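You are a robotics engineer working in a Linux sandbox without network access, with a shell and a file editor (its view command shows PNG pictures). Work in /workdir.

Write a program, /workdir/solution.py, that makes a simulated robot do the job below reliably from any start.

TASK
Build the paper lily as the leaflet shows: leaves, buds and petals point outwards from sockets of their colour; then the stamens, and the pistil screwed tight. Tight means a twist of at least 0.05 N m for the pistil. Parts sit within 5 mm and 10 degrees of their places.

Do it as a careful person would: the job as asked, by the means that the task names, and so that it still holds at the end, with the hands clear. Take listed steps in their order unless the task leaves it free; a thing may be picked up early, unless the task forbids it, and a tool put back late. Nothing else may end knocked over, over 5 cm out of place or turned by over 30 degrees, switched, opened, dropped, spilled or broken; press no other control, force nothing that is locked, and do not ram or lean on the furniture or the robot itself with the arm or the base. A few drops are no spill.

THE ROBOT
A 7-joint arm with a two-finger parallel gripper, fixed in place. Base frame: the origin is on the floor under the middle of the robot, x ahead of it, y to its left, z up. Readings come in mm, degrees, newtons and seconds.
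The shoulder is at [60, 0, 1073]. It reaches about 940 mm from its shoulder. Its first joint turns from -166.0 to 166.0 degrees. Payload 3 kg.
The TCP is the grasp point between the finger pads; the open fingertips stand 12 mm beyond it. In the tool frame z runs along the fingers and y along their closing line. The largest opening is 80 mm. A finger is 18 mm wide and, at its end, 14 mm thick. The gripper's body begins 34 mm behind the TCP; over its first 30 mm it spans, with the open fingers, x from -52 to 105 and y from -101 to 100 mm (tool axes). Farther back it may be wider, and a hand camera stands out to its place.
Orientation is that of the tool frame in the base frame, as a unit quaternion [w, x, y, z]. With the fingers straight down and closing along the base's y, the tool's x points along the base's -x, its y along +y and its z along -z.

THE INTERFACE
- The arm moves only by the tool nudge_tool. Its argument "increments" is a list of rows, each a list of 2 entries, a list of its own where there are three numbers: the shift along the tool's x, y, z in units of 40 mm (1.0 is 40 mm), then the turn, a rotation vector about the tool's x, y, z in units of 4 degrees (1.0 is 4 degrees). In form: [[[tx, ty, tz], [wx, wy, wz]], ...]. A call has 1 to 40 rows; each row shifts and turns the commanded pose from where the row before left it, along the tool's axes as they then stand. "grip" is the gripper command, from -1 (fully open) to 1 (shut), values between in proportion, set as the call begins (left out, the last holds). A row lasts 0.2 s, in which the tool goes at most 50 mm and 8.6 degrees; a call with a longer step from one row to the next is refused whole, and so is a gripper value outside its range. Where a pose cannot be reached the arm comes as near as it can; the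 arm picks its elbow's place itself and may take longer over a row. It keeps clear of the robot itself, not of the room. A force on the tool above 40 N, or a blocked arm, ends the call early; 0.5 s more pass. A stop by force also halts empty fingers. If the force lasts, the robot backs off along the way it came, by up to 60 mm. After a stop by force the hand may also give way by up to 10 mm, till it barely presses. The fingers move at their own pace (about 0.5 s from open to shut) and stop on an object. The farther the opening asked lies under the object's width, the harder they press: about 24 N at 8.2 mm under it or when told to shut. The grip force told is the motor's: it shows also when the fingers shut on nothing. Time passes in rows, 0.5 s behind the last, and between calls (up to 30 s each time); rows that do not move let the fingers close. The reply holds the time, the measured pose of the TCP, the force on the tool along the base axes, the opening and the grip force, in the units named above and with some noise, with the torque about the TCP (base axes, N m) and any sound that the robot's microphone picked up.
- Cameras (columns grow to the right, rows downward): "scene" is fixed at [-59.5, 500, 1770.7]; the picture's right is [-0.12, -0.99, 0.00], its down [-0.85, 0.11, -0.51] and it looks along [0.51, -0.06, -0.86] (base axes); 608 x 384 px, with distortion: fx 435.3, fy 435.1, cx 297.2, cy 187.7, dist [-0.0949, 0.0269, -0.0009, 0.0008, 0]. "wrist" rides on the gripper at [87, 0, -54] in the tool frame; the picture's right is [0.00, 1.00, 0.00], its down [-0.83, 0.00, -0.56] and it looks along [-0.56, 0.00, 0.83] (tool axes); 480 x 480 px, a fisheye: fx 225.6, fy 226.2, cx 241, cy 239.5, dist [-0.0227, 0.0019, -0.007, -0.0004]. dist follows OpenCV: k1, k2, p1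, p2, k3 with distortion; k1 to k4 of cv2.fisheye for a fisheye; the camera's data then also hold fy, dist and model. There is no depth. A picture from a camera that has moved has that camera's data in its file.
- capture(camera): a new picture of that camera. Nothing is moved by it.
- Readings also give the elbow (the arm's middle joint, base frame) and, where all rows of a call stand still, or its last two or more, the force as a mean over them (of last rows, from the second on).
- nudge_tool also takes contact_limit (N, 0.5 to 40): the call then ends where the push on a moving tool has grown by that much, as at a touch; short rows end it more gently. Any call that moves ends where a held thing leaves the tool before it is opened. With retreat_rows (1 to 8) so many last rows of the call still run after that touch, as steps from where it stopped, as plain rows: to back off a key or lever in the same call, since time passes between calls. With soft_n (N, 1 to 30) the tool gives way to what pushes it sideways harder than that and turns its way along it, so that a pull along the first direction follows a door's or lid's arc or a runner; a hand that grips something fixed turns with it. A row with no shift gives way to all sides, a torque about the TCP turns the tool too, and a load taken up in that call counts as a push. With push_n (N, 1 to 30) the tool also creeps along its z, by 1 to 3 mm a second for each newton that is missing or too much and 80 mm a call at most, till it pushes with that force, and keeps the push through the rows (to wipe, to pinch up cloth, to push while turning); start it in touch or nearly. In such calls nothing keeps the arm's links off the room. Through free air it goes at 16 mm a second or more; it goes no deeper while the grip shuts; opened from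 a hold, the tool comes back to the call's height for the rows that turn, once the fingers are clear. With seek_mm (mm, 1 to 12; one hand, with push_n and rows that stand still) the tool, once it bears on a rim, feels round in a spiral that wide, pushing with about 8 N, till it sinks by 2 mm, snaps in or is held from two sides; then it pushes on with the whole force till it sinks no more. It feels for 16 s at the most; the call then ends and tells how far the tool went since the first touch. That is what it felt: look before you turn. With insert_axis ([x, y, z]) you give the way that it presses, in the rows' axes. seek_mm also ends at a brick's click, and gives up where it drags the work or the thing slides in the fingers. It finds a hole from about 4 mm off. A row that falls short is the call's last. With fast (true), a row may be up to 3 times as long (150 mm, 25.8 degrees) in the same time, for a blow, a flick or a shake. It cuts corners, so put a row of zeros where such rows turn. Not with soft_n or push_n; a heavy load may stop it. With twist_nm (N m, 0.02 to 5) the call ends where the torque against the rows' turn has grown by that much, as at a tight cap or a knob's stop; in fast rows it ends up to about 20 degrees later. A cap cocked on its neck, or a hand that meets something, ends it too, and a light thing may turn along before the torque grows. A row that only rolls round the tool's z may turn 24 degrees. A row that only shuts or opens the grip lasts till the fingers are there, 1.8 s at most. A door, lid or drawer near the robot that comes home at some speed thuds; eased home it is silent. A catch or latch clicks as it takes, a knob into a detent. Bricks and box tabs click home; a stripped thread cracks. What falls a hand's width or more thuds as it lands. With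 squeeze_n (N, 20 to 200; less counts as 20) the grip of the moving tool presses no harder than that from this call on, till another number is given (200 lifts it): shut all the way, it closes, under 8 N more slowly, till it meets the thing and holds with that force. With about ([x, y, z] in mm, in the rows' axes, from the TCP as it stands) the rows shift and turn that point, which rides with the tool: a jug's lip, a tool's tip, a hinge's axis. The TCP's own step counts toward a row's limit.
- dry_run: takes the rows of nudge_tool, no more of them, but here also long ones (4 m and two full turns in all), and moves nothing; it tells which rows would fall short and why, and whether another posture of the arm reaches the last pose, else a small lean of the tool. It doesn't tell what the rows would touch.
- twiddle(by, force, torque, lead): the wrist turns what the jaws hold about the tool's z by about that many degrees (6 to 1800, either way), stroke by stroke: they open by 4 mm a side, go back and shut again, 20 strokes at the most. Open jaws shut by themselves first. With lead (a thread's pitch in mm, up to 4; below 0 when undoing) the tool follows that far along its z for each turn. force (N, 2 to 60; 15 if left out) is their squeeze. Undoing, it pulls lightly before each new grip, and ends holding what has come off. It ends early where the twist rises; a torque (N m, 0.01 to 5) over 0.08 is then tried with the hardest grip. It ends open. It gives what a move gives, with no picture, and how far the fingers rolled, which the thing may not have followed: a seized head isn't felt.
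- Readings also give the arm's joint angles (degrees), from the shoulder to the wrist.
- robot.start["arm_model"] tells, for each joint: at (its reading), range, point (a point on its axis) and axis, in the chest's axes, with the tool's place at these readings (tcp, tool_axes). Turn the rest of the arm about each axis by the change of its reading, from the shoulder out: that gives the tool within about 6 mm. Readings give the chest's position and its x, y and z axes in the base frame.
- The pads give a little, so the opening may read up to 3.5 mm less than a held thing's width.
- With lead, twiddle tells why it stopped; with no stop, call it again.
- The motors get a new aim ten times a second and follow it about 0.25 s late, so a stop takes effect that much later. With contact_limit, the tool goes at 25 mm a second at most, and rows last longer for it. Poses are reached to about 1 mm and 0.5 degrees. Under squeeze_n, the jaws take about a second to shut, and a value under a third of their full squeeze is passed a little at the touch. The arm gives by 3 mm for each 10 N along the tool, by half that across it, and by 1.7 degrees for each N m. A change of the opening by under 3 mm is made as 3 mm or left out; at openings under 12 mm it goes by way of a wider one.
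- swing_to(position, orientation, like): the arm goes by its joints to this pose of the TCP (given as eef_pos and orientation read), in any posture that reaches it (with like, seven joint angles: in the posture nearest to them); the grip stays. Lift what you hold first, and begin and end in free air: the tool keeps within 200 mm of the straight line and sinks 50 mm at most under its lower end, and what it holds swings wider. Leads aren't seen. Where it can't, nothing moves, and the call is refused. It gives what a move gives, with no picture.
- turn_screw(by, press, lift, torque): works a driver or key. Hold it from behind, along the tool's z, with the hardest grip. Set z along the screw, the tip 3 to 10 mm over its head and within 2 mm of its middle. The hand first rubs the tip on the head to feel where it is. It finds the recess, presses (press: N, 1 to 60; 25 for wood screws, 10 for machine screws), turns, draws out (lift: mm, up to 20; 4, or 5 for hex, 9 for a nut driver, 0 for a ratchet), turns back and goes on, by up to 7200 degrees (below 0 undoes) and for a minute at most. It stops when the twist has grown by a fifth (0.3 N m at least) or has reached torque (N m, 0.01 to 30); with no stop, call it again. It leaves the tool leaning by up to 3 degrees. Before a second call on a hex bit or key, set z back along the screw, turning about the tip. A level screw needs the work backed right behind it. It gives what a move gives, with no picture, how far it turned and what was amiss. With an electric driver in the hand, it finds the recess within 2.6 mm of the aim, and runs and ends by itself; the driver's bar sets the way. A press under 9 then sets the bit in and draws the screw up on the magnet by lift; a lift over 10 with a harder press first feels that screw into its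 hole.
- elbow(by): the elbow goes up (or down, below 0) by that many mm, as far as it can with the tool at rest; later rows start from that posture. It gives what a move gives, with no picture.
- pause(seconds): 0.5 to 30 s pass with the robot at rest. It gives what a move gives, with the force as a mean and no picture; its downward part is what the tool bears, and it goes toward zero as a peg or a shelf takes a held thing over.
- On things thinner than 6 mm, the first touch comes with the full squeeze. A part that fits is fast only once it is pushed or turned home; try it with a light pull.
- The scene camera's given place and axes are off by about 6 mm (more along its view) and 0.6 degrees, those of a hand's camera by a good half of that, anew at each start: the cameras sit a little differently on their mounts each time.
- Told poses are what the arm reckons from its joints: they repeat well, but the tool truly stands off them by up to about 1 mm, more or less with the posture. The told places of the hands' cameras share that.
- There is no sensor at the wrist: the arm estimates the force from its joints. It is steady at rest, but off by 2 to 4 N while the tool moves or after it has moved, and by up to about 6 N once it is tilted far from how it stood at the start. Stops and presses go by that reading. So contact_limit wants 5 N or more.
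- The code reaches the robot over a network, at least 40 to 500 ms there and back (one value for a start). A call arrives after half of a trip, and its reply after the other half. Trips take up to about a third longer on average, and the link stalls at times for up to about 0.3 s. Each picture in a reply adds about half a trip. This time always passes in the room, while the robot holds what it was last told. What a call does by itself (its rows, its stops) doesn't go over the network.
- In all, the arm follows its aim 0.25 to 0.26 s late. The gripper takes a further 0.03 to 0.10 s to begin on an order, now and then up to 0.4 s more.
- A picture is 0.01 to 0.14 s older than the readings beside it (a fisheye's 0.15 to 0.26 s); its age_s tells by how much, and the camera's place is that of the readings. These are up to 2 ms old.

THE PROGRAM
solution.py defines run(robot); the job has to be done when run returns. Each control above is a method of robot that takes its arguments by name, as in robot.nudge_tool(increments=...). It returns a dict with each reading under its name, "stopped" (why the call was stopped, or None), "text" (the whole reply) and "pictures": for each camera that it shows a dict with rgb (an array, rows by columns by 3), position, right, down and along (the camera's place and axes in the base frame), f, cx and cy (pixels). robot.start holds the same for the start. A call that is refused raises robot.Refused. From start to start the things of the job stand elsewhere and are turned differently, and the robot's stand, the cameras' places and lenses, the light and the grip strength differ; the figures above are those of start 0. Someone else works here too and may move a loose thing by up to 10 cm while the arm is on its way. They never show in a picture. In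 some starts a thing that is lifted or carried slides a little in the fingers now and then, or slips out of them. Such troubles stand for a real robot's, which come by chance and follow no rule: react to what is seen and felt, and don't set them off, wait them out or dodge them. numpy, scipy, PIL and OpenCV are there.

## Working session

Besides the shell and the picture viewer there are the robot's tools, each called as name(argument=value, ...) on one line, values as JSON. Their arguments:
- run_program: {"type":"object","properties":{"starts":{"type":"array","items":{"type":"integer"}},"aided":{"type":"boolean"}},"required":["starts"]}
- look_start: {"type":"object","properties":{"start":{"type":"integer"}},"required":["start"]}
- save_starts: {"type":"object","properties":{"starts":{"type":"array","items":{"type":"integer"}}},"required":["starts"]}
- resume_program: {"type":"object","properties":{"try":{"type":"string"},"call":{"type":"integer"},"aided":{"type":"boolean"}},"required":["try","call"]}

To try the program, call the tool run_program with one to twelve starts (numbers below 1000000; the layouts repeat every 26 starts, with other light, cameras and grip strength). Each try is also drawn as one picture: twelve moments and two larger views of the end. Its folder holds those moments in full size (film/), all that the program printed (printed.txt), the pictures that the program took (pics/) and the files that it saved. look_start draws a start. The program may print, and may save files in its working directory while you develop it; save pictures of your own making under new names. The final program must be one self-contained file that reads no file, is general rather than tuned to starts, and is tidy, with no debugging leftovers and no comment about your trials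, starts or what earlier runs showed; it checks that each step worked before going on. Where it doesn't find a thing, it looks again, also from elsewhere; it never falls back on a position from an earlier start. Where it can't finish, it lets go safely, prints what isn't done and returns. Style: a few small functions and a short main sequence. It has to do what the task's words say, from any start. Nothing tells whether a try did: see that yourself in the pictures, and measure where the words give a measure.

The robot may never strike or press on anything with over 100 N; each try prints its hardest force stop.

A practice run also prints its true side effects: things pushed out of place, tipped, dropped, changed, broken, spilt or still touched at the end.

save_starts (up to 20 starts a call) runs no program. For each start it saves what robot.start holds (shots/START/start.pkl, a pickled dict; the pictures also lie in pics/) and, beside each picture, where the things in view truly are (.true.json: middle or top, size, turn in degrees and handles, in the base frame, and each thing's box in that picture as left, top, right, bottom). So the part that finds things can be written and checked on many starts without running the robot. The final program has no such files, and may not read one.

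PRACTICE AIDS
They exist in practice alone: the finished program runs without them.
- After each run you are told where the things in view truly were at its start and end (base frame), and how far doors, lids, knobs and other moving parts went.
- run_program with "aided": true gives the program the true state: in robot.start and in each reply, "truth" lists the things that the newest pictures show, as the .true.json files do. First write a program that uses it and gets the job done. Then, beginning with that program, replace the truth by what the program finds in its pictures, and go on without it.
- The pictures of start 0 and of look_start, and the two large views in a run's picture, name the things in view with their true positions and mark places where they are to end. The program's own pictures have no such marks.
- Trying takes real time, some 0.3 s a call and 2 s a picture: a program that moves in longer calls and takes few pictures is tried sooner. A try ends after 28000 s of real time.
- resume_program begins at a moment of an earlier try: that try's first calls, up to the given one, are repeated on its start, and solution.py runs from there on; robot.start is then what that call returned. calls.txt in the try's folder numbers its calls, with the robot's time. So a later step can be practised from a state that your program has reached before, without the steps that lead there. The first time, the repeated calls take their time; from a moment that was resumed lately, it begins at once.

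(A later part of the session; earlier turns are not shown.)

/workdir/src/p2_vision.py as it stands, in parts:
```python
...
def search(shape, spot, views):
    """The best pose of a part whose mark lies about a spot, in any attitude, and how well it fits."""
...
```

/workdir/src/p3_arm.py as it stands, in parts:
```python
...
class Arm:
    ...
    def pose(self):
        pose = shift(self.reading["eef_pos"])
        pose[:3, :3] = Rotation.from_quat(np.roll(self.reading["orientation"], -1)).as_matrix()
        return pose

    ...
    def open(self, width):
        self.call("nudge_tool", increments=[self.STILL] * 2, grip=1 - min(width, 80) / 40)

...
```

run_program(starts=[113,114,115,116,130,131])

```text
start 113: the program ran to its end; ended at 2757 s after 1552 calls; force stops 0; side effects: none; picture: runs/045_start113/film.png
truly, at the start (base frame, mm): flower stand middle [625.0, 477.0, 809.0], turned 125.0 degrees; paper leaf middle [448.0, 355.0, 745.0], turned -99.0 degrees; paper leaf middle [371.0, 302.0, 745.0], turned 132.0 degrees; paper leaf middle [625.0, 287.0, 745.0], turned -68.0 degrees; paper bud middle [597.0, 80.0, 751.0], turned -149.0 degrees; paper bud middle [722.0, 355.0, 747.0], turned 70.0 degrees; pink petal middle [471.0, 777.0, 745.0], turned -95.0 degrees; pink petal middle [397.0, 609.0, 767.0], turned 45.0 degrees; pink petal middle [299.0, 423.0, 749.0], turned 61.0 degrees; red petal middle [819.0, 207.0, 751.0], turned -114.0 degrees; red petal middle [921.0, -18.0, 746.0], turned 91.0 degrees; red petal middle [814.0, -69.0, 746.0], turned -36.0 degrees; stamen ring middle [683.0, -1.0, 766.0], turned 47.0 degrees; pistil middle [700.0, 85.0, 783.0], turned -135.0 degrees
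truly, at the end (base frame, mm): flower stand middle [610.0, 462.0, 809.0], turned 125.0 degrees; paper leaf middle [527.0, 404.0, 780.0], turned -145.0 degrees; paper leaf middle [601.0, 562.0, 780.0], turned 95.0 degrees; paper leaf middle [701.0, 420.0, 780.0], turned -25.0 degrees; paper bud middle [530.0, 500.0, 786.0], turned 155.0 degrees; paper bud middle [618.0, 374.0, 786.0], turned -85.0 degrees; pink petal middle [604.0, 529.0, 852.0], turned 95.0 degrees; pink petal middle [555.0, 424.0, 852.0], turned -145.0 degrees; pink petal middle [671.0, 434.0, 852.0], turned -25.0 degrees; red petal middle [615.0, 400.0, 865.0], turned -85.0 degrees; red petal middle [661.0, 498.0, 865.0], turned 35.0 degrees; red petal middle [553.0, 489.0, 865.0], turned 155.0 degrees; stamen ring middle [610.0, 462.0, 879.0], turned -122.0 degrees; pistil middle [610.0, 462.0, 902.0], turned 95.0 degrees; peg board middle [317.0, 528.0, 750.0], turned -45.0 degrees; leaflet middle [752.0, 637.0, 873.0], turned -42.0 degrees
mounted 13 calls 1552 cpu 172 MB 284 troubles 4

start 114: the program ran to its end; ended at 2427 s after 1420 calls; force stops 0; side effects: none; picture: runs/045_start114/film.png
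truly, at the start (base frame, mm): flower stand middle [568.0, 431.0, 809.0], turned 70.0 degrees; paper leaf middle [410.0, 529.0, 745.0], turned 45.0 degrees; paper leaf middle [147.0, 749.0, 745.0], turned 179.0 degrees; paper leaf middle [487.0, 320.0, 745.0], turned -41.0 degrees; paper bud middle [635.0, 71.0, 773.0], turned 47.0 degrees; paper bud middle [797.0, -8.0, 747.0], turned 129.0 degrees; pink petal middle [285.0, 368.0, 745.0], turned -34.0 degrees; pink petal middle [374.0, 830.0, 745.0], turned -77.0 degrees; pink petal middle [154.0, 510.0, 751.0], turned 50.0 degrees; red petal middle [471.0, 214.0, 746.0], turned -107.0 degrees; red petal middle [650.0, 255.0, 756.0], turned -131.0 degrees; red petal middle [884.0, 281.0, 746.0], turned -27.0 degrees; stamen ring middle [387.0, 273.0, 766.0], turned -122.0 degrees; pistil middle [594.0, 101.0, 783.0], turned -133.0 degrees; peg board middle [212.0, 566.0, 750.0], turned -45.0 degrees; peg board middle [636.0, 124.0, 750.0], turned -43.0 degrees
truly, at the end (base frame, mm): flower stand middle [568.0, 430.0, 809.0], turned 70.0 degrees; paper leaf middle [586.0, 331.0, 780.0], turned -80.0 degrees; paper leaf middle [644.0, 495.0, 780.0], turned 40.0 degrees; paper leaf middle [473.0, 464.0, 780.0], turned 160.0 degrees; paper bud middle [501.0, 372.0, 786.0], turned -140.0 degrees; paper bud middle [552.0, 517.0, 786.0], turned 100.0 degrees; pink petal middle [619.0, 473.0, 852.0], turned 40.0 degrees; pink petal middle [580.0, 364.0, 852.0], turned -80.0 degrees; pink petal middle [504.0, 452.0, 852.0], turned 160.0 degrees; red petal middle [556.0, 491.0, 865.0], turned 100.0 degrees; red petal middle [627.0, 409.0, 865.0], turned -20.0 degrees; red petal middle [520.0, 389.0, 866.0], turned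 -140.0 degrees; stamen ring middle [568.0, 430.0, 879.0], turned -178.0 degrees; pistil middle [568.0, 430.0, 902.0], turned -156.0 degrees; leaflet middle [647.0, 681.0, 873.0], turned -38.0 degrees; peg board middle [212.0, 566.0, 750.0], turned -45.0 degrees
mounted 13 calls 1420 cpu 157 MB 282 troubles 3

start 115: the program ran to its end; ended at 1960 s after 1220 calls; force stops 0; side effects: none; picture: runs/045_start115/film.png
truly, at the start (base frame, mm): flower stand middle [573.0, 395.0, 809.0], turned -130.0 degrees; paper leaf middle [120.0, 576.0, 749.0], turned 6.0 degrees; paper leaf middle [433.0, 594.0, 745.0], turned 121.0 degrees; paper leaf middle [300.0, 309.0, 745.0], turned -78.0 degrees; paper bud middle [932.0, 46.0, 747.0], turned -168.0 degrees; paper bud middle [766.0, -118.0, 747.0], turned 168.0 degrees; pink petal middle [416.0, 428.0, 745.0], turned -111.0 degrees; pink petal middle [187.0, 731.0, 745.0], turned 171.0 degrees; pink petal middle [347.0, 711.0, 745.0], turned -65.0 degrees; red petal middle [462.0, 262.0, 746.0], turned 20.0 degrees; red petal middle [811.0, 282.0, 746.0], turned 75.0 degrees; red petal middle [581.0, 7.0, 746.0], turned 112.0 degrees; stamen ring middle [673.0, 139.0, 775.0], turned 102.0 degrees; pistil middle [629.0, 85.0, 783.0], turned -135.0 degrees; peg board middle [247.0, 530.0, 750.0], turned -45.0 degrees
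truly, at the end (base frame, mm): flower stand middle [517.0, 418.0, 809.0], turned -129.0 degrees; paper leaf middle [423.0, 382.0, 780.0], turned -159.0 degrees; paper leaf middle [595.0, 354.0, 780.0], turned -39.0 degrees; paper leaf middle [533.0, 517.0, 780.0], turned 81.0 degrees; paper bud middle [503.0, 330.0, 786.0], turned -99.0 degrees; paper bud middle [599.0, 450.0, 786.0], turned 21.0 degrees; pink petal middle [569.0, 376.0, 852.0], turned -39.0 degrees; pink petal middle [454.0, 394.0, 852.0], turned -159.0 degrees; pink petal middle [527.0, 484.0, 852.0], turned 81.0 degrees; red petal middle [575.0, 440.0, 865.0], turned 21.0 degrees; red petal middle [468.0, 457.0, 865.0], turned 141.0 degrees; red petal middle [507.0, 356.0, 865.0], turned -99.0 degrees; stamen ring middle [517.0, 418.0, 879.0], turned -149.0 degrees; pistil middle [517.0, 418.0, 902.0], turned 24.0 degrees; leaflet middle [633.0, 668.0, 873.0], turned -49.0 degrees; peg board middle [248.0, 530.0, 750.0], turned -45.0 degrees
mounted 13 calls 1220 cpu 138 MB 286 troubles 4

start 116: the program ran to its end; ended at 2444 s after 1525 calls; force stops 0; side effects: none; picture: runs/045_start116/film.png
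truly, at the start (base frame, mm): flower stand middle [446.0, 331.0, 809.0], turned 153.0 degrees; paper leaf middle [93.0, 607.0, 749.0], turned 25.0 degrees; paper leaf middle [258.0, 332.0, 745.0], turned -121.0 degrees; paper leaf middle [225.0, 454.0, 749.0], turned 168.0 degrees; paper bud middle [586.0, -42.0, 750.0], turned -32.0 degrees; paper bud middle [454.0, 32.0, 738.0], turned 101.0 degrees; pink petal middle [235.0, 782.0, 745.0], turned 157.0 degrees; pink petal middle [116.0, 403.0, 745.0], turned -35.0 degrees; pink petal middle [358.0, 576.0, 745.0], turned 77.0 degrees; red petal middle [686.0, 292.0, 746.0], turned 52.0 degrees; red petal middle [379.0, 192.0, 746.0], turned -99.0 degrees; red petal middle [794.0, 217.0, 746.0], turned -61.0 degrees; stamen ring middle [641.0, 10.0, 775.0], turned -78.0 degrees; pistil middle [559.0, 85.0, 783.0], turned -135.0 degrees; peg board middle [177.0, 530.0, 750.0], turned -45.0 degrees; leaflet middle [573.0, 614.0, 873.0], turned -42.0 degrees
truly, at the end (base frame, mm): flower stand middle [447.0, 331.0, 809.0], turned 153.0 degrees; paper leaf middle [391.0, 415.0, 780.0], turned 123.0 degrees; paper leaf middle [547.0, 337.0, 780.0], turned 3.0 degrees; paper leaf middle [402.0, 241.0, 780.0], turned -117.0 degrees; paper bud middle [358.0, 326.0, 786.0], turned -177.0 degrees; paper bud middle [495.0, 257.0, 786.0], turned -57.0 degrees; pink petal middle [416.0, 271.0, 852.0], turned -117.0 degrees; pink petal middle [410.0, 387.0, 852.0], turned 123.0 degrees; pink petal middle [514.0, 335.0, 852.0], turned 3.0 degrees; red petal middle [481.0, 279.0, 865.0], turned -57.0 degrees; red petal middle [474.0, 387.0, 865.0], turned 63.0 degrees; red petal middle [384.0, 327.0, 865.0], turned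 -177.0 degrees; stamen ring middle [447.0, 331.0, 879.0], turned -30.0 degrees; pistil middle [447.0, 331.0, 902.0], turned 31.0 degrees; leaflet middle [573.0, 614.0, 873.0], turned -42.0 degrees; peg board middle [177.0, 530.0, 750.0], turned -45.0 degrees
mounted 13 calls 1525 cpu 163 MB 294 troubles 6

start 130: the program ran to its end; ended at 1982 s after 1033 calls; force stops 0; side effects: none; picture: runs/045_start130/film.png
truly, at the start (base frame, mm): flower stand middle [544.0, 403.0, 809.0], turned -45.0 degrees; paper leaf middle [432.0, 698.0, 745.0], turned 75.0 degrees; paper leaf middle [263.0, 546.0, 767.0], turned 45.0 degrees; paper leaf middle [364.0, 376.0, 745.0], turned -79.0 degrees; paper bud middle [645.0, 468.0, 747.0], turned 41.0 degrees; paper bud middle [895.0, -3.0, 747.0], turned 176.0 degrees; pink petal middle [262.0, 421.0, 749.0], turned 47.0 degrees; pink petal middle [347.0, 767.0, 745.0], turned -159.0 degrees; pink petal middle [476.0, 578.0, 745.0], turned 139.0 degrees; red petal middle [726.0, 250.0, 751.0], turned -110.0 degrees; red petal middle [908.0, 274.0, 746.0], turned 2.0 degrees; red petal middle [826.0, 136.0, 751.0], turned 98.0 degrees; stamen ring middle [489.0, 275.0, 766.0], turned 25.0 degrees; pistil middle [663.0, 140.0, 783.0], turned -138.0 degrees; peg board middle [283.0, 566.0, 750.0], turned -45.0 degrees; peg board middle [707.0, 158.0, 750.0], turned -48.0 degrees
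truly, at the end (base frame, mm): flower stand middle [544.0, 403.0, 809.0], turned -45.0 degrees; paper leaf middle [570.0, 306.0, 780.0], turned -75.0 degrees; paper leaf middle [616.0, 474.0, 780.0], turned 45.0 degrees; paper leaf middle [447.0, 429.0, 780.0], turned 165.0 degrees; paper bud middle [522.0, 488.0, 786.0], turned 105.0 degrees; paper bud middle [630.0, 380.0, 786.0], turned -15.0 degrees; pink petal middle [480.0, 420.0, 852.0], turned 165.0 degrees; pink petal middle [562.0, 338.0, 852.0], turned -75.0 degrees; pink petal middle [592.0, 450.0, 852.0], turned 45.0 degrees; red petal middle [500.0, 359.0, 865.0], turned -135.0 degrees; red petal middle [605.0, 387.0, 865.0], turned -15.0 degrees; red petal middle [528.0, 463.0, 865.0], turned 105.0 degrees; stamen ring middle [545.0, 403.0, 879.0], turned 13.0 degrees; pistil middle [544.0, 403.0, 902.0], turned -27.0 degrees; leaflet middle [770.0, 608.0, 873.0], turned -44.0 degrees; peg board middle [283.0, 566.0, 750.0], turned -45.0 degrees
mounted 13 calls 1033 cpu 110 MB 285 troubles 0

start 131: the program ran to its end; ended at 2793 s after 1565 calls; force stops 1, the hardest at 40 N; side effects: none; picture: runs/045_start131/film.png
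truly, at the start (base frame, mm): flower stand middle [311.0, 391.0, 809.0], turned 63.0 degrees; paper leaf middle [3.0, 668.0, 749.0], turned -52.0 degrees; paper leaf middle [296.0, 846.0, 745.0], turned -45.0 degrees; paper leaf middle [316.0, 637.0, 745.0], turned -48.0 degrees; paper bud middle [639.0, -37.0, 747.0], turned 32.0 degrees; paper bud middle [554.0, 63.0, 750.0], turned -91.0 degrees; pink petal middle [43.0, 782.0, 749.0], turned -52.0 degrees; pink petal middle [166.0, 477.0, 749.0], turned 85.0 degrees; pink petal middle [402.0, 522.0, 745.0], turned -115.0 degrees; red petal middle [528.0, 396.0, 746.0], turned 41.0 degrees; red petal middle [583.0, 270.0, 773.0], turned 44.0 degrees; red petal middle [636.0, 217.0, 773.0], turned 44.0 degrees; stamen ring middle [776.0, 281.0, 766.0], turned 142.0 degrees; pistil middle [462.0, 173.0, 783.0], turned -136.0 degrees; peg board middle [98.0, 599.0, 750.0], turned -42.0 degrees
truly, at the end (base frame, mm): flower stand middle [311.0, 391.0, 809.0], turned 63.0 degrees; paper leaf middle [395.0, 446.0, 780.0], turned 33.0 degrees; paper leaf middle [317.0, 290.0, 780.0], turned -87.0 degrees; paper leaf middle [221.0, 436.0, 780.0], turned 153.0 degrees; paper bud middle [237.0, 342.0, 786.0], turned -147.0 degrees; paper bud middle [306.0, 479.0, 786.0], turned 93.0 degrees; pink petal middle [367.0, 428.0, 852.0], turned 33.0 degrees; pink petal middle [251.0, 421.0, 852.0], turned 153.0 degrees; pink petal middle [315.0, 323.0, 852.0], turned -87.0 degrees; red petal middle [259.0, 356.0, 865.0], turned -147.0 degrees; red petal middle [367.0, 362.0, 865.0], turned -27.0 degrees; red petal middle [307.0, 453.0, 865.0], turned 93.0 degrees; stamen ring middle [311.0, 391.0, 879.0], turned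 -70.0 degrees; pistil middle [311.0, 391.0, 902.0], turned -117.0 degrees; peg board middle [98.0, 593.0, 750.0], turned -42.0 degrees; leaflet middle [564.0, 643.0, 873.0], turned -49.0 degrees
mounted 13 calls 1565 cpu 141 MB 286 troubles 5
```

```bash
cd /workdir && ./tr 045; grep -n "force\b.*40\|above 40\|STOP" runs/045_start131/log.txt | head
```

```text
045_start113 moves 31: c293 bud gone;c545 bud gone;c973 pink gone;c1143 stand gone;
045_start114 moves 25: c846 red slipped;c1001 red gone;c1186 red gone;
045_start115 moves 24: c521 pink slipped;c766 red sits badly in fingers;c813 red slipped;c852 red gone;
045_start116 moves 28: c80 arm fell short;c420 fingers meet something on way to bud;c1197 red sits badly in fingers;c1324 red sits badly in fingers;
045_start130 moves 20: 
045_start131 moves 30: c851 holder gone;c920 holder gone;c1184 stopped in row 3: force on tool passed its limit at 40 N (readings are from after st;
503:c1184        nudge_tool {} op 8.4 g27 F 0.8 -1.8 0.7 stopped in row 3: the force on the tool passed its limit at 40 N (the readings are from af
504:c1184        TROUBLE stopped in row 3: the force on the tool passed its limit at 40 N (the readings are from after the stop); the commanded pose is now the measured one
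```

View /workdir/runs/045_start131/film.png

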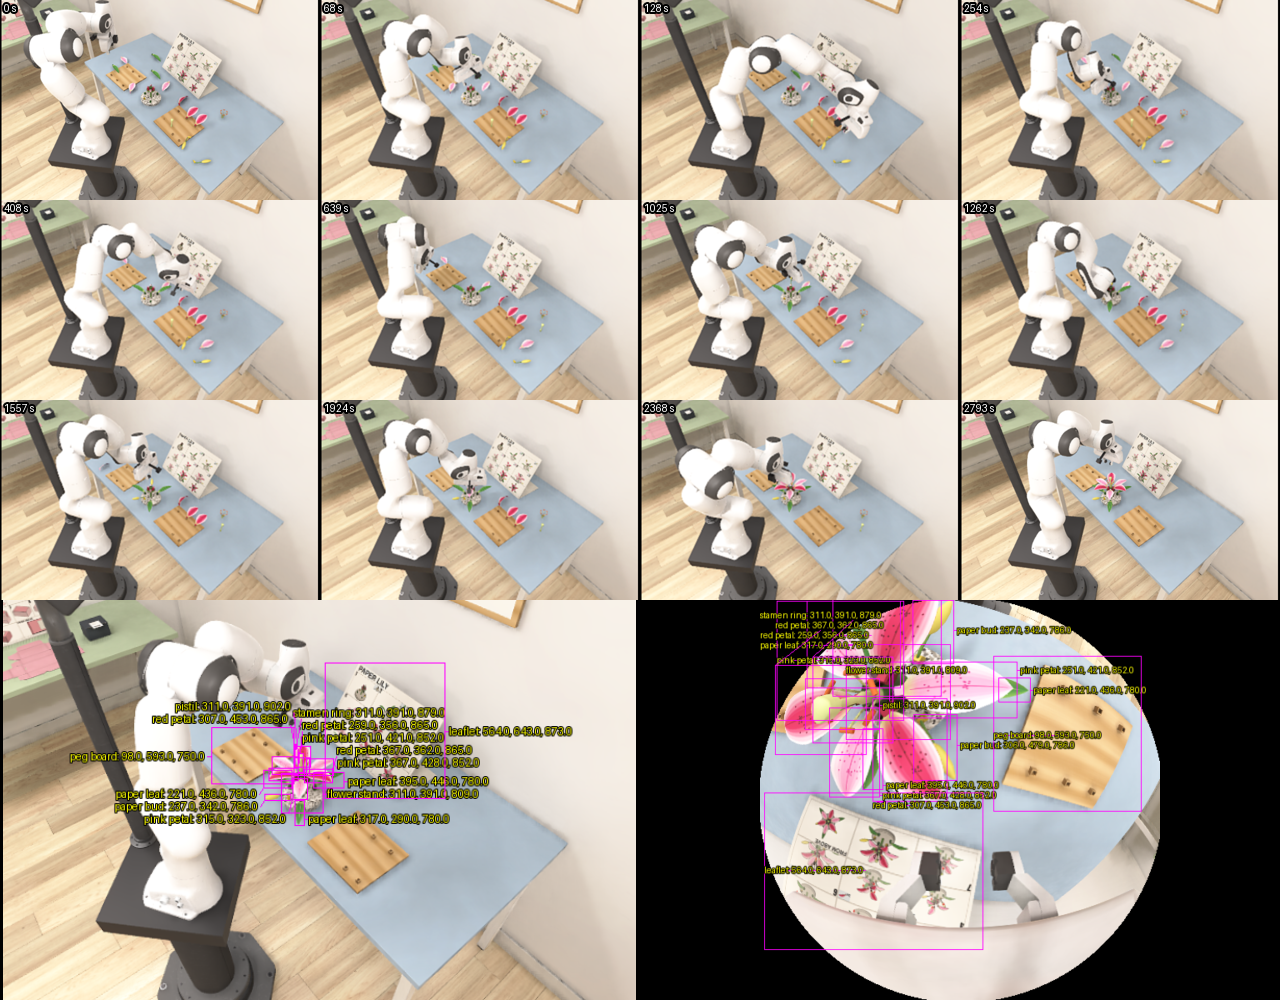

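```bash
cd /workdir && W=190 ./lg 045_start131 1150 1215; sed -n '1178,1190p' runs/045_start131/calls.txt | cut -c1-260
```

```text
c1150 f280 fit_held red petal v 229 q 0.59 (0.28 0.59) d -0.1 -0.4 0.1 -2.7 2.7 -0.3
c1150 take_hold -> held-plan -0.4 0.1 0.3 -2.9 2.5 -0.2
c1150 insert holde(498.5 293.9 763.0 134.5 0.0 -0.0) gap 4.0
c1154 f281 fit_held red petal v 230 q 0.48 (0.48 0.54) d -0.0 0.0 0.2 0.4 -0.0 -0.3
c1159 f282 locate_seat holder v 230 231 q 0.27 d -0.1 -0.4 0.2 -0.0 -0.0 -0.0
c1163 f283 fit_held red petal v 232 q 0.54 d 0.1 0.2 0.3 0.5 0.6 -0.3
c1164 let_go off -0.1 -0.1 4.3 -0.4 -0.4 -0.3
c1166 advance === red petal m8 cpu115 286MB
c1174 f284 follow board v 233 234 q 0.72 (0.72 0.73) d 0.4 0.1 -0.1 0.0 -0.0 0.1
c1174 f285 find_again red petal v 233 234 q 0.78 (0.78 0.82) d -0.4 1.3 0.3 -1.7 -0.8 0.4
c1174 inspect -> red petal 498.6 294.7 764.0 134.9 1.7 0.6 r522 low 10.0
c1174 carry 0.6 r-0l0o stand(326.9 384.1 855.7 -26.5 0.0 0.1) gap 0.9
c1179 f286 pick red petal v 235 q 0.65 d 0.0 -0.6 0.4 0.6 -2.3 -0.8
c1179 f287 pick red petal v 233 234 235 q 0.68 d 0.3 -0.1 0.3 -0.0 -1.2 -0.1
c1183 sq25 op 11.0 g27 F 0.6 -1.3 -0.9 
c1184 {} op 8.4 g27 F 0.8 -1.8 0.7 stopped in row 3: the force on the tool passed its limit at 40 N (the readings are from af
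c1184 TROUBLE stopped in row 3: the force on the tool passed its limit at 40 N (the readings are from after the stop); the commanded pose is now the measured one
c1184 free_hand 
c1185 lay table1(648.5 97.3 753.9 -70.7 24.0 0.0)
c1189 f288 fit_held red petal v 236 q 0.45 (0.45 0.48) d -0.5 0.0 0.1 -0.2 0.1 0.0
c1192 let_go off 0.2 -0.1 -0.4 -0.3 -0.1 0.2
c1206 f289 locate_stand flower v 237 238 239 240 q 0.67 (0.67 0.67) d 0.2 -0.5 -0.1 -0.0 0.0 -0.1
c1206 locate_stand -> 311.0 391.7 739.5 63.4 -0.1 0.0
c1206 advance === red petal m8 cpu118 286MB
c1213 f290 follow board v 241 242 q 0.74 (0.74 0.76) d 0.0 0.1 -0.1 0.0 -0.0 0.0
c1213 f291 find_again red petal v 241 242 q 0.79 (0.79 0.79) d -0.5 -1.5 1.0 -2.4 -1.9 -0.8
c1213 inspect -> red petal 552.0 240.8 764.1 44.5 3.6 0.0 r587 low 10.0
c1213 carry 0.6 r0l0i stand(327.1 383.6 855.6 -26.6 0.0 0.1) gap 0.9
1178 2044.1 s nudge_tool
1179 2044.3 s capture
1180 2045.9 s nudge_tool
1181 2047.1 s nudge_tool
1182 2048.7 s nudge_tool
1183 2050.0 s nudge_tool
1184 2051.1 s nudge_tool
1185 2052.5 s nudge_tool
1186 2060.4 s nudge_tool
1187 2061.4 s nudge_tool
1188 2062.3 s nudge_tool
1189 2062.4 s capture
1190 2064.4 s nudge_tool
```

```bash
cd /workdir && cat src/p3_arm.py; sed -n '/^def slack/,/^def /p;/^def forearm_clear/,/^def /p' src/p4_plan.py
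```

```text
# ---------------------------------------------------------------- the arm

class Joints:
    """The arm's kinematics, to tell beforehand what it can reach and how it gets there."""

    def __init__(self, start):
        model, chest = start["arm_model"], np.array(start["chest position"])
        self.zero = np.array(model["at"])
        self.low, self.high = np.array(model["range"], float).T
        self.low[3] = 28  # the elbow never locks straight
        self.points = model["point"] + chest
        self.axes = np.array([unit(axis) for axis in model["axis"]])
        self.tool = shift(model["tcp"] + chest)
        self.tool[:3, :3] = np.transpose(model["tool_axes"])

    def forward(self, angles):
        """Tool poses, joint positions and joint axes for rows of joint angles."""
        poses = np.tile(np.eye(4), (len(angles), 1, 1))
        points, axes = [], []
        for point, axis, angle in zip(self.points, self.axes, np.radians(angles - self.zero).T):
            points.append(poses[:, :3, :3] @ point + poses[:, :3, 3])
            axes.append(poses[:, :3, :3] @ axis)
            cross, angle = np.cross(np.eye(3), axis), angle[:, None, None]
            spin = np.eye(3) + np.sin(angle) * cross + (1 - np.cos(angle)) * cross @ cross
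            poses[:, :3, :3] = poses[:, :3, :3] @ spin
            poses[:, :3, 3] = points[-1] - poses[:, :3, :3] @ point
        return poses @ self.tool, np.stack(points, 1), np.stack(axes, 1)

    def solve(self, goal, near=None, margin=2):
        """Joint angles for a tool pose, close to the given ones if any and a margin off their limits, or None."""
        if stretch(goal) > 720:
            return None
        side = azimuth(goal[:3, 3] - SHOULDER)
        seeds = [[side, 25, 0, 100, wrist, 60, roll] for wrist in (-50, 0, 50) for roll in (-170, -45, 80)]
        angles = np.array(seeds if near is None else [near], float)
        free = np.ones(angles.shape)
        for step in range(45):
            poses, points, axes = self.forward(angles)
            spin = Rotation.from_matrix(goal[:3, :3] @ poses[:, :3, :3].transpose(0, 2, 1))
            error = np.hstack([(goal[:3, 3] - poses[:, :3, 3]) / 300, spin.as_rotvec()])[..., None]
            good = np.linalg.norm(error, axis=(1, 2)) < 0.003
            if good.any() and (step >= 20 or near is not None):
                angles = angles[good]
                return angles[np.argmin(abs(angles[:, 2]) + 0.3 * abs(angles[:, 4]) + 0.1 * abs(angles[:, 6] + 45))]
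            slopes = np.concatenate([np.cross(axes, poses[:, None, :3, 3] - points) / 300, axes], 2) * free[..., None]
            back = slopes @ np.linalg.inv(slopes.transpose(0, 2, 1) @ slopes + 1e-3 * np.eye(6))
            relax = -np.radians(angles * np.eye(7)[2])[..., None] * (0.2 if step < 15 and near is None else 0)
            change = np.degrees(back @ (error - slopes.transpose(0, 2, 1) @ relax) + relax)[..., 0]
            wanted = angles + change / np.maximum(1, abs(change).max(1, keepdims=True) / 25)
            angles = np.clip(wanted, self.low + margin, self.high - margin)
            free = np.where(angles == wanted, 1, 0.2)
        return None


def stretch(tool):
    """The least distance from the shoulder to the wrist for a tool pose; the arm spans 719 mm."""
    shoulder = apply(inverse(tool), SHOULDER) + 210 * Z
    return np.hypot(np.hypot(*shoulder[:2]) - 88, shoulder[2])


class Arm:
    """The robot's controls in terms of poses."""
    STILL = [[0, 0, 0], [0, 0, 0]]

    def __init__(self, robot):
        self.robot, self.reading = robot, robot.start
        self.joints = Joints(robot.start)
        self.camera = Camera(robot.start["pictures"]["wrist"], self.pose)
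        self.aim = self.pose
        self.held = None  # a part, with its pose in the tool frame
        self.grasp = None  # that pose as it was measured after the part last moved in the fingers

    @property
    def pose(self):
        pose = shift(self.reading["eef_pos"])
        pose[:3, :3] = Rotation.from_quat(np.roll(self.reading["orientation"], -1)).as_matrix()
        return pose

    @property
    def angles(self):
        return np.array(self.reading["joint angles"])

    @property
    def opening(self):
        return self.reading["opening"]

    def call(self, control, **arguments):
        try:
            self.reading = getattr(self.robot, control)(**arguments)
        except self.robot.Refused as refusal:
            raise Trouble(str(refusal)) from None
        if self.reading["stopped"]:
            self.aim = self.pose
        if self.held and self.opening < 3:
            raise Trouble(f"the {self.held.shape.name} slipped out of the fingers")
        return self.reading["stopped"]

    def glide(self, *goals, step=45.0, rest=0, **options):
        """Moves the tool along straight lines. Returns why it stopped short, or None."""
        rows = []
        for start, goal in zip((self.aim, *goals), goals):
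            twist, (distance, angle) = difference(start, goal), apart(start, goal)
            count = int(max(distance / step, angle / min(8, step))) + 1
            for row in range(count):
                axes = twisted(start, twist * row / count)[:3, :3]
                rows.append([(twist[:3] @ axes / count / 40).tolist(), (twist[3:] @ axes / count / 4).tolist()])
        rows += [self.STILL] * rest
        for first in range(0, len(rows), 40):
            self.aim = goal
            if stopped := self.call("nudge_tool", increments=rows[first:first + 40], **options):
                if "row's line" in stopped:
                    self.aim = twisted(start, twist * (difference(start, self.pose)[:3] @ twist[:3]) / distance ** 2)
                return stopped
            if "out of reach" in self.reading["text"]:
                self.aim = self.pose
                break
        if (apart(self.pose, goal) > (3, 2)).any():  # the arm may still be on its way
            self.call("nudge_tool", increments=[self.STILL] * 4)
        return "the arm fell short" if (apart(self.pose, goal) > (6, 4)).any() else None

    def go(self, *goals, **options):
        """A glide through free air, which has to arrive."""
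        if stopped := self.glide(*goals, **options):
            raise Trouble(stopped)

    def settle(self, goal, **options):
        """Moves to a pose and takes out most of what the arm falls short by."""
        self.go(goal, step=10, rest=2, **options)
        for _ in range(2):
            error = difference(self.pose, goal)
            if apart(self.pose, goal).max() > 0.55:
                self.aim = twisted(goal, -0.75 * error)
                self.go(goal, rest=2, **options)

    def swing(self, goal, angles):
        orientation = np.roll(Rotation.from_matrix(goal[:3, :3]).as_quat(), 1)
        if stopped := self.call("swing_to", position=goal[:3, 3].tolist(), orientation=orientation.tolist(),
                                like=angles.tolist()):
            raise Trouble(stopped)
        self.aim = goal

    def open(self, width):
        self.call("nudge_tool", increments=[self.STILL] * 2, grip=1 - min(width, 80) / 40)

    def shut(self, force):
        self.call("nudge_tool", increments=[self.STILL] * 2, grip=1, squeeze_n=force)

    def look(self):
        self.call("nudge_tool", increments=[self.STILL])
        picture = self.robot.capture(camera="wrist")["pictures"]["wrist"]
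        return View(self.camera, picture["rgb"], self.pose, self.opening)
def slack(tool, opening, cloud, enough=15.0):
    """How much more room than it needs the hand has to the table and to a cloud of points."""
    blocks = hand(round(opening, 1))
    least = min([enough] + [(corners @ tool[2, :3]).min() + tool[2, 3] - TABLE - keep for corners, _, keep in blocks])
    if least < -1.5:
        return least
    x, y, z = local = tool[:3, :3].T @ (cloud - tool[:3, 3]).T
    for corners, planes, keep in blocks:
        low, high = corners.min(0) - least - keep, corners.max(0) + least + keep
        near = local[:, (z > low[2]) & (z < high[2]) & (x > low[0]) & (x < high[0]) & (y > low[1]) & (y < high[1])]
        if near.size:
            least = min(least, (planes[:, :3] @ near + planes[:, 3:]).max(0).min() - keep)
    return least


def grounded(shape, pose):
def forearm_clear(joints, angles, cloud, mast=160):
    """Whether the forearm, and its plate that stands out beside the wrist, keep off the table and a cloud of points."""
    _, (points,), (axes,) = joints.forward(angles[None])
    spine = np.linspace(points[3], [points[5], points[5] + 85 * axes[5]], 8).reshape(-1, 3)
    high = cloud[cloud[:, 2] > spine[:, 2].min() - 75]
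    return (spine[:, 2].min() > TABLE + 80 and np.linalg.norm(spine[:, :2] - MAST, axis=1).min() > mast
            and np.linalg.norm(high[:, None] - spine, axis=2).min(initial=99) > 75)


def remembered(method):
```

```bash
cd /workdir && cat > tmp/op.py <<'EOF'
import glob,re,collections
rows=[]
for f in sorted(glob.glob('runs/04[0-5]_*/log.txt')):
    L=open(f).read().split('\n'); low=None; name=None; carry=None
    for i,l in enumerate(L):
        m=re.search(r'inspect -> (\D+) ([-\d. ]+) r\d+ low ([-\d.]+)',l)
        if m: name=m.group(1); pose=list(map(float,m.group(2).split())); low=float(m.group(3))
        m=re.search(r' carry (\S+) (\S+)',l)
        if m: carry=m.group(2)
        m=re.search(r"squeeze_n': 2\d} op ([\d.]+)",l)
        if m and name and 8<low<13 and abs(pose[5])<12:
            nxt=[x for x in L[i+1:i+6] if 'TROUBLE' in x]
            rows.append((name,carry,float(m.group(1)),f[5:18],l.split()[0],pose[2],nxt[0][-50:] if nxt else ''))
by=collections.defaultdict(list)
for r in rows: by[r[0],re.sub(r'l.*','',r[1]).replace('-','')].append(r[2])
for k,v in sorted(by.items()): print(k,len(v),sorted(v)[:2],sorted(v)[len(v)//2],sorted(v)[-5:])
for r in rows:
    if r[6] or (r[2]>9.6 and r[1].startswith(('r0','r-0')) and 'pistil' not in r[0] and 'stamen' not in r[0]): print(r)
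EOF
python3 tmp/op.py; sed -n '/^PEG/,/^$/p;/^HOLDER/,/^$/p' src/p1_shapes.py | head -30
```

```text
('bud', 'r0') 2 [8.3, 8.5] 8.5 [8.3, 8.5]
('bud', 'r50') 1 [16.5] 16.5 [16.5]
('leaf', 'r0') 13 [7.9, 7.9] 8.0 [8.2, 8.2, 8.3, 10.7, 11.0]
('pink petal', 'r0') 46 [7.8, 7.9] 8.2 [10.9, 10.9, 11.0, 11.0, 11.0]
('pistil', 'r0') 19 [14.6, 14.7] 14.9 [15.0, 15.0, 15.0, 15.1, 15.2]
('pistil', 'r80') 1 [14.7] 14.7 [14.7]
('red petal', 'r0') 91 [7.8, 7.8] 8.3 [10.8, 10.9, 11.0, 11.1, 11.1]
('stamen ring', 'r0') 11 [45.1, 45.2] 45.3 [45.3, 45.4, 45.4, 45.4, 45.4]
('red petal', 'r0l0i', 11.1, '040_start54/l', 'c685', 764.0, '')
('leaf', 'r0l18i', 10.7, '040_start55/l', 'c488', 764.1, '')
('pink petal', 'r0l24i', 10.7, '040_start55/l', 'c1100', 764.0, '')
('red petal', 'r-0l0o', 11.1, '040_start55/l', 'c1433', 764.0, '')
('pink petal', 'r0l6i', 10.9, '040_start62/l', 'c796', 764.1, '')
('pink petal', 'r0l24i', 10.9, '040_start62/l', 'c992', 764.1, '')
('red petal', 'r0l0i', 10.8, '041_start80/l', 'c1002', 764.0, '')
('pink petal', 'r0l24i', 11.0, '042_start81/l', 'c858', 764.0, '')
('pink petal', 'r0l18i', 11.0, '042_start83/l', 'c850', 764.1, '')
('pink petal', 'r0l18i', 10.9, '042_start86/l', 'c898', 764.1, '')
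('red petal', 'r-0l0o', 10.8, '043_start107/', 'c1094', 764.0, '')
('red petal', 'r-0l-12o', 10.8, '043_start107/', 'c1283', 764.1, '')
('red petal', 'r0l0i', 10.9, '043_start90/l', 'c1222', 764.0, '')
('red petal', 'r0l0i', 10.8, '044_start109/', 'c927', 764.0, '')
('red petal', 'r-0l0o', 10.8, '044_start109/', 'c1045', 764.0, '')
('leaf', 'r0l12i', 11.0, '045_start131/', 'c383', 764.0, '')
('pink petal', 'r0l24i', 11.0, '045_start131/', 'c988', 764.1, '')
('red petal', 'r-0l0o', 11.0, '045_start131/', 'c1183', 764.0, ' stop); the commanded pose is now the measured one')
PEG = [pillar(5.9, -13.9, -3.1), pillar(8.6, -3.1, 3.1)]
LEAF = Shape("leaf", ("green", PEG + blade(
    (4.5, 0, 0.6), 106.9, (-46.7, 26.4, 11.6), 0.4, (4.3, 7.6, 10.4, 13.3, 15.0, 15.4, 14.0, 11.3, 7.9, 3.7),
    (3.0, 4.8, 6.7, 7.3, 8.7, 9.6, 9.3, 5.8, 4.4, 2.6))))
PINK = Shape("pink petal", ("pink", PEG + blade(
    (2.3, 0, 0.7), 97.0, (-10.2, -28.6, 29.8), 0.3, (2.4, 8.3, 13.1, 17.7, 21.6, 22.9, 20.8, 17.1, 12.4, 6.5),
    (0.7, 1.5, 2.5, 3.1, 3.2, 5.2, 5.0, 3.3, 2.5, 1.3))))
RED = Shape("red petal", ("red", PEG + blade(
    (3.0, 0, 0.8), 96.3, (-60.6, 4.0, 34.5), 0.2, (4.0, 8.9, 14.1, 19.4, 24.3, 27.1, 25.1, 20.4, 15.1, 7.7),
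    (1.1, 2.2, 3.8, 5.1, 5.6, 7.5, 8.3, 5.8, 4.0, 2.3))))
BUD = Shape(
    "bud", ("lime", [spindle((0.4, 0, 2), (8.2, 0, 9.5), 2.2), spindle((8.2, 0, 9.5), (31.2, 0, 16.5), 2.2)]),
    ("yellow", PEG + [spindle((31.2, 0, 16.5), (82.8, 0, 33), (1.2, 3.5, 6.5, 7.7, 8.9, 8.5, 7.9, 5.8, 4.0, 0.8),
                              (0, 0.06, 0.15, 0.28, 0.42, 0.56, 0.7, 0.82, 0.92, 1))]))
STAMENS = Shape("stamen ring", ("lime", [drum(7, 0, 12.7)]), ("orange", [
    apply(turn(Z, angle), spindle((21, -5.9, 49.7), (21, 5.9, 49.7), 2.1, sides=6)) for angle in range(0, 360, 60)]))
PISTIL = Shape("pistil", ("lime", [
    spindle(0 * Z, 18.9 * Z, (5.1, 5.1, 3), (0, 0.73, 1)), drum(3, 18.9, 50.2),
    spindle(50.2 * Z, 68.1 * Z, (3, 7.9, 7.9, 5.5), (0, 0.28, 0.88, 1))]))

HOLDER = Shape("holder", ("wood", [pillar(11.3, -14.1, -3.1)]), ("dark", [pillar(6.8, -3.2, -3.1)]))
LEAFLET = Shape("leaflet", ("stone", [prism([(-96, 0), (96, 0), (0, 268)], -210, 210)]))
EASEL = Shape("easel", ("stone", [LEAFLET.corners * (1.08, 1.04, 1.02)]), grain=7)  # the room kept round the leaflet
```

```bash
cd /workdir && for p in "040_start54 685" "040_start55 488" "040_start55 1100" "040_start55 1433" "040_start62 796" "041_start80 1002" "042_start81 858" "043_start107 1094" "044_start109 927" "044_start109 1045" "045_start131 383" "045_start131 988"; do set -- $p; echo "== $p"; W=150 ./lg $1 $(($2-4)) $(($2+7)) | grep -v "insert\|locate_seat" | head -7; done
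```

```text
== 040_start54 685
c685 sq25 op 11.1 g25 F -0.9 -0.7 0.5 
c690 f198 see_held red petal v 136 q 0.82 (0.82 0.73) d 0.0 -0.2 -0.2 0.0 -0.9 0.3
c690 f199 board_stayed board v 135 q 0.65 d 0.3 -0.8 -0.1 -0.0 0.0 -0.0
c690 f200 board_stayed board v 136 q 0.72 d -0.4 -0.7 -0.1 -0.0 0.0 -0.2
c690 take_hold -> held-plan -0.2 -0.2 -0.7 0.0 -0.6 0.3
== 040_start55 488
c488 sq25 op 10.7 g21 F -0.7 -1.4 2.3 
c493 f117 see_held leaf v 99 q 0.98 (0.98 0.99) d -0.1 0.0 0.1 0.3 -0.8 -0.1
c493 f118 board_stayed board v 98 q 0.97 d -0.3 -1.8 -0.1 -0.0 -0.0 0.2
c493 f119 board_stayed board v 99 q 0.97 d -1.7 -1.9 -0.0 -0.0 -0.0 0.1
c493 take_hold -> held-plan -0.0 0.0 -0.5 0.3 -1.0 -0.1
c495 TROUBLE the leaf slipped out of the fingers
c495 free_hand 
== 040_start55 1100
c1096 f282 pick pink petal v 219 q 0.76 d -0.2 0.5 -0.1 1.6 -2.5 -0.6
c1096 f283 pick pink petal v 217 218 219 q 0.83 d 0.2 0.0 0.2 -0.6 -1.1 -0.0
c1100 sq25 op 10.7 g21 F -1.4 -0.2 3.1 
c1105 f284 see_held pink petal v 220 q 0.96 (0.96 0.96) d 0.1 -0.1 0.1 -0.2 0.7 0.2
c1105 f285 board_stayed board v 219 q 0.84 d -0.6 0.1 0.0 -0.0 0.0 -0.1
c1105 f286 board_stayed board v 220 q 0.87 d -1.4 0.9 0.1 -0.0 0.0 -0.2
c1105 take_hold -> held-plan -0.3 -0.1 -0.0 -0.2 0.6 0.2
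== 040_start55 1433
c1433 sq25 op 11.1 g21 F -0.4 -0.6 -0.4 
c1438 f379 see_held red petal v 287 q 0.48 (0.48 0.51) d -0.4 -0.0 0.5 -0.0 -1.2 -0.1
c1438 f380 board_stayed board v 286 q 0.75 d 1.1 0.4 0.1 0.0 -0.0 0.0
c1438 f381 board_stayed board v 287 q 0.80 d -8.4 -10.8 0.1 0.0 -0.0 0.6
c1438 take_hold -> held-plan -0.7 -0.0 0.3 -0.0 -1.2 -0.1
== 040_start62 796
c796 sq25 op 10.9 g23 F 0.1 -1.2 -2.0 
c801 f237 see_held pink petal v 157 q 0.78 (0.78 0.66) d -0.2 -0.1 -0.6 -0.3 -2.7 0.4
c801 f238 board_stayed board v 156 q 0.93 d -1.2 -1.2 -0.0 -0.0 -0.0 0.0
c801 f239 board_stayed board v 157 q 0.95 d -1.1 -1.1 -0.0 0.0 -0.0 -0.1
c801 take_hold -> held-plan 0.1 -0.1 -1.1 -0.3 -2.7 0.4
c801 lay table1(259.5 351.7 754.1 24.3 20.0 0.0)
== 041_start80 1002
c1002 sq25 op 10.8 g22 F -1.1 -1.0 0.3 
c1007 f1456 see_held red petal v 209 q 0.89 (0.89 0.94) d -0.4 -0.0 -0.5 0.0 -0.9 -0.1
c1007 f1457 board_stayed board v 208 q 0.77 d -0.0 -0.8 0.1 -0.0 0.0 0.4
c1007 f1458 board_stayed board v 209 q 0.86 d -0.3 -0.6 0.1 -0.0 0.0 0.3
c1007 take_hold -> held-plan -0.4 -0.0 -0.9 0.0 -0.9 -0.1
== 042_start81 858
c858 sq25 op 11.0 g20 F -1.9 2.7 0.5 
c863 f207 fit_held pink petal v 173 q 0.94 (0.94 0.98) d 0.8 -0.1 0.9 0.7 2.0 -0.1
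c863 f208 board_stayed board v 172 q 0.75 d 0.1 0.4 0.0 -0.0 0.0 0.1
c863 f209 board_stayed board v 173 q 0.72 d -0.1 1.0 0.0 -0.0 0.0 -0.1
c863 take_hold -> held-plan 0.4 -0.1 0.6 0.7 1.8 -0.1
c864 DROP pink petal
c865 SOUND ['heard: thud']
== 043_start107 1094
c1094 sq25 op 10.8 g20 F 1.0 -0.9 0.4 
c1099 f274 fit_held red petal v 230 q 0.39 (0.39 0.40) d -0.4 -0.0 -0.1 -0.4 -0.4 -0.0
c1099 f275 board_stayed board v 229 q 0.66 d -0.0 0.3 0.0 -0.0 0.0 0.0
c1099 f276 board_stayed board v 230 q 0.42 d -0.6 0.1 0.0 -0.0 0.0 0.5
c1099 board_stayed -> False [0.66 0.42]
c1100 let_go off -0.7 0.3 0.2 -0.1 -2.6 -0.1
== 044_start109 927
c923 f229 pick red petal v 190 q 0.66 d -0.2 0.2 0.6 -0.6 -1.5 -0.5
c923 f230 pick red petal v 188 189 190 q 0.75 d 0.1 -0.2 0.4 -0.5 -0.9 -0.2
c927 sq25 op 10.8 g21 F -0.3 -0.4 -0.6 
c932 f231 fit_held red petal v 191 q 0.94 (0.94 0.90) d -0.7 -0.0 -0.9 -0.3 -2.5 0.2
c932 f232 board_stayed board v 190 q 0.76 d -0.9 0.5 -0.0 0.0 -0.0 0.1
c932 f233 board_stayed board v 191 q 0.94 d -0.4 0.3 -0.0 0.0 -0.0 0.1
c932 board_stayed -> True [0.76 0.94]
== 044_start109 1045
c1045 sq25 op 10.8 g21 F -0.4 0.0 0.6 
c1050 f266 fit_held red petal v 217 q 0.54 (0.54 0.57) d 0.0 0.1 -0.3 0.3 -0.5 0.3
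c1050 f267 board_stayed board v 216 q 0.72 d -0.5 -0.8 -0.0 0.0 -0.0 -0.1
c1050 f268 board_stayed board v 217 q 0.86 d -1.5 0.6 -0.0 0.0 -0.0 -0.1
c1050 board_stayed -> True [0.72 0.86]
c1050 take_hold -> held-plan -0.6 0.1 0.1 0.3 -0.8 0.3
== 045_start131 383
c379 f98 pick leaf v 75 q 0.84 d 1.0 -1.2 -0.6 -1.4 2.3 -0.6
c379 f99 pick leaf v 73 74 75 q 0.86 d 0.0 -0.3 0.2 0.1 0.5 0.1
c383 sq25 op 11.0 g27 F 0.7 -0.5 2.1 
c388 f100 fit_held leaf v 76 q 0.94 (0.94 0.97) d -0.9 0.0 -0.6 -0.0 -0.6 -0.1
c388 f101 board_stayed board v 75 q 0.77 d -0.5 0.4 -0.0 0.0 -0.0 -0.1
c388 f102 board_stayed board v 76 q 0.89 d -0.5 0.1 -0.0 0.0 0.0 -0.1
c388 board_stayed -> True [0.77 0.89]
== 045_start131 988
c984 f233 pick pink petal v 195 q 0.73 d -0.5 0.2 0.7 2.3 -3.4 -1.1
c984 f234 pick pink petal v 193 194 195 q 0.81 d -0.1 0.0 0.2 0.4 -1.0 -0.3
c988 sq25 op 11.0 g27 F 1.3 -0.3 -1.6 
c993 f235 fit_held pink petal v 196 q 0.86 (0.86 0.97) d -0.2 -0.1 -0.3 0.3 -0.5 -0.0
c993 f236 board_stayed board v 195 q 0.75 d -1.0 -0.2 -0.0 0.0 -0.0 0.1
c993 f237 board_stayed board v 196 q 0.80 d -0.8 0.5 -0.0 0.0 -0.0 0.1
c993 board_stayed -> True [0.75 0.8 ]
```

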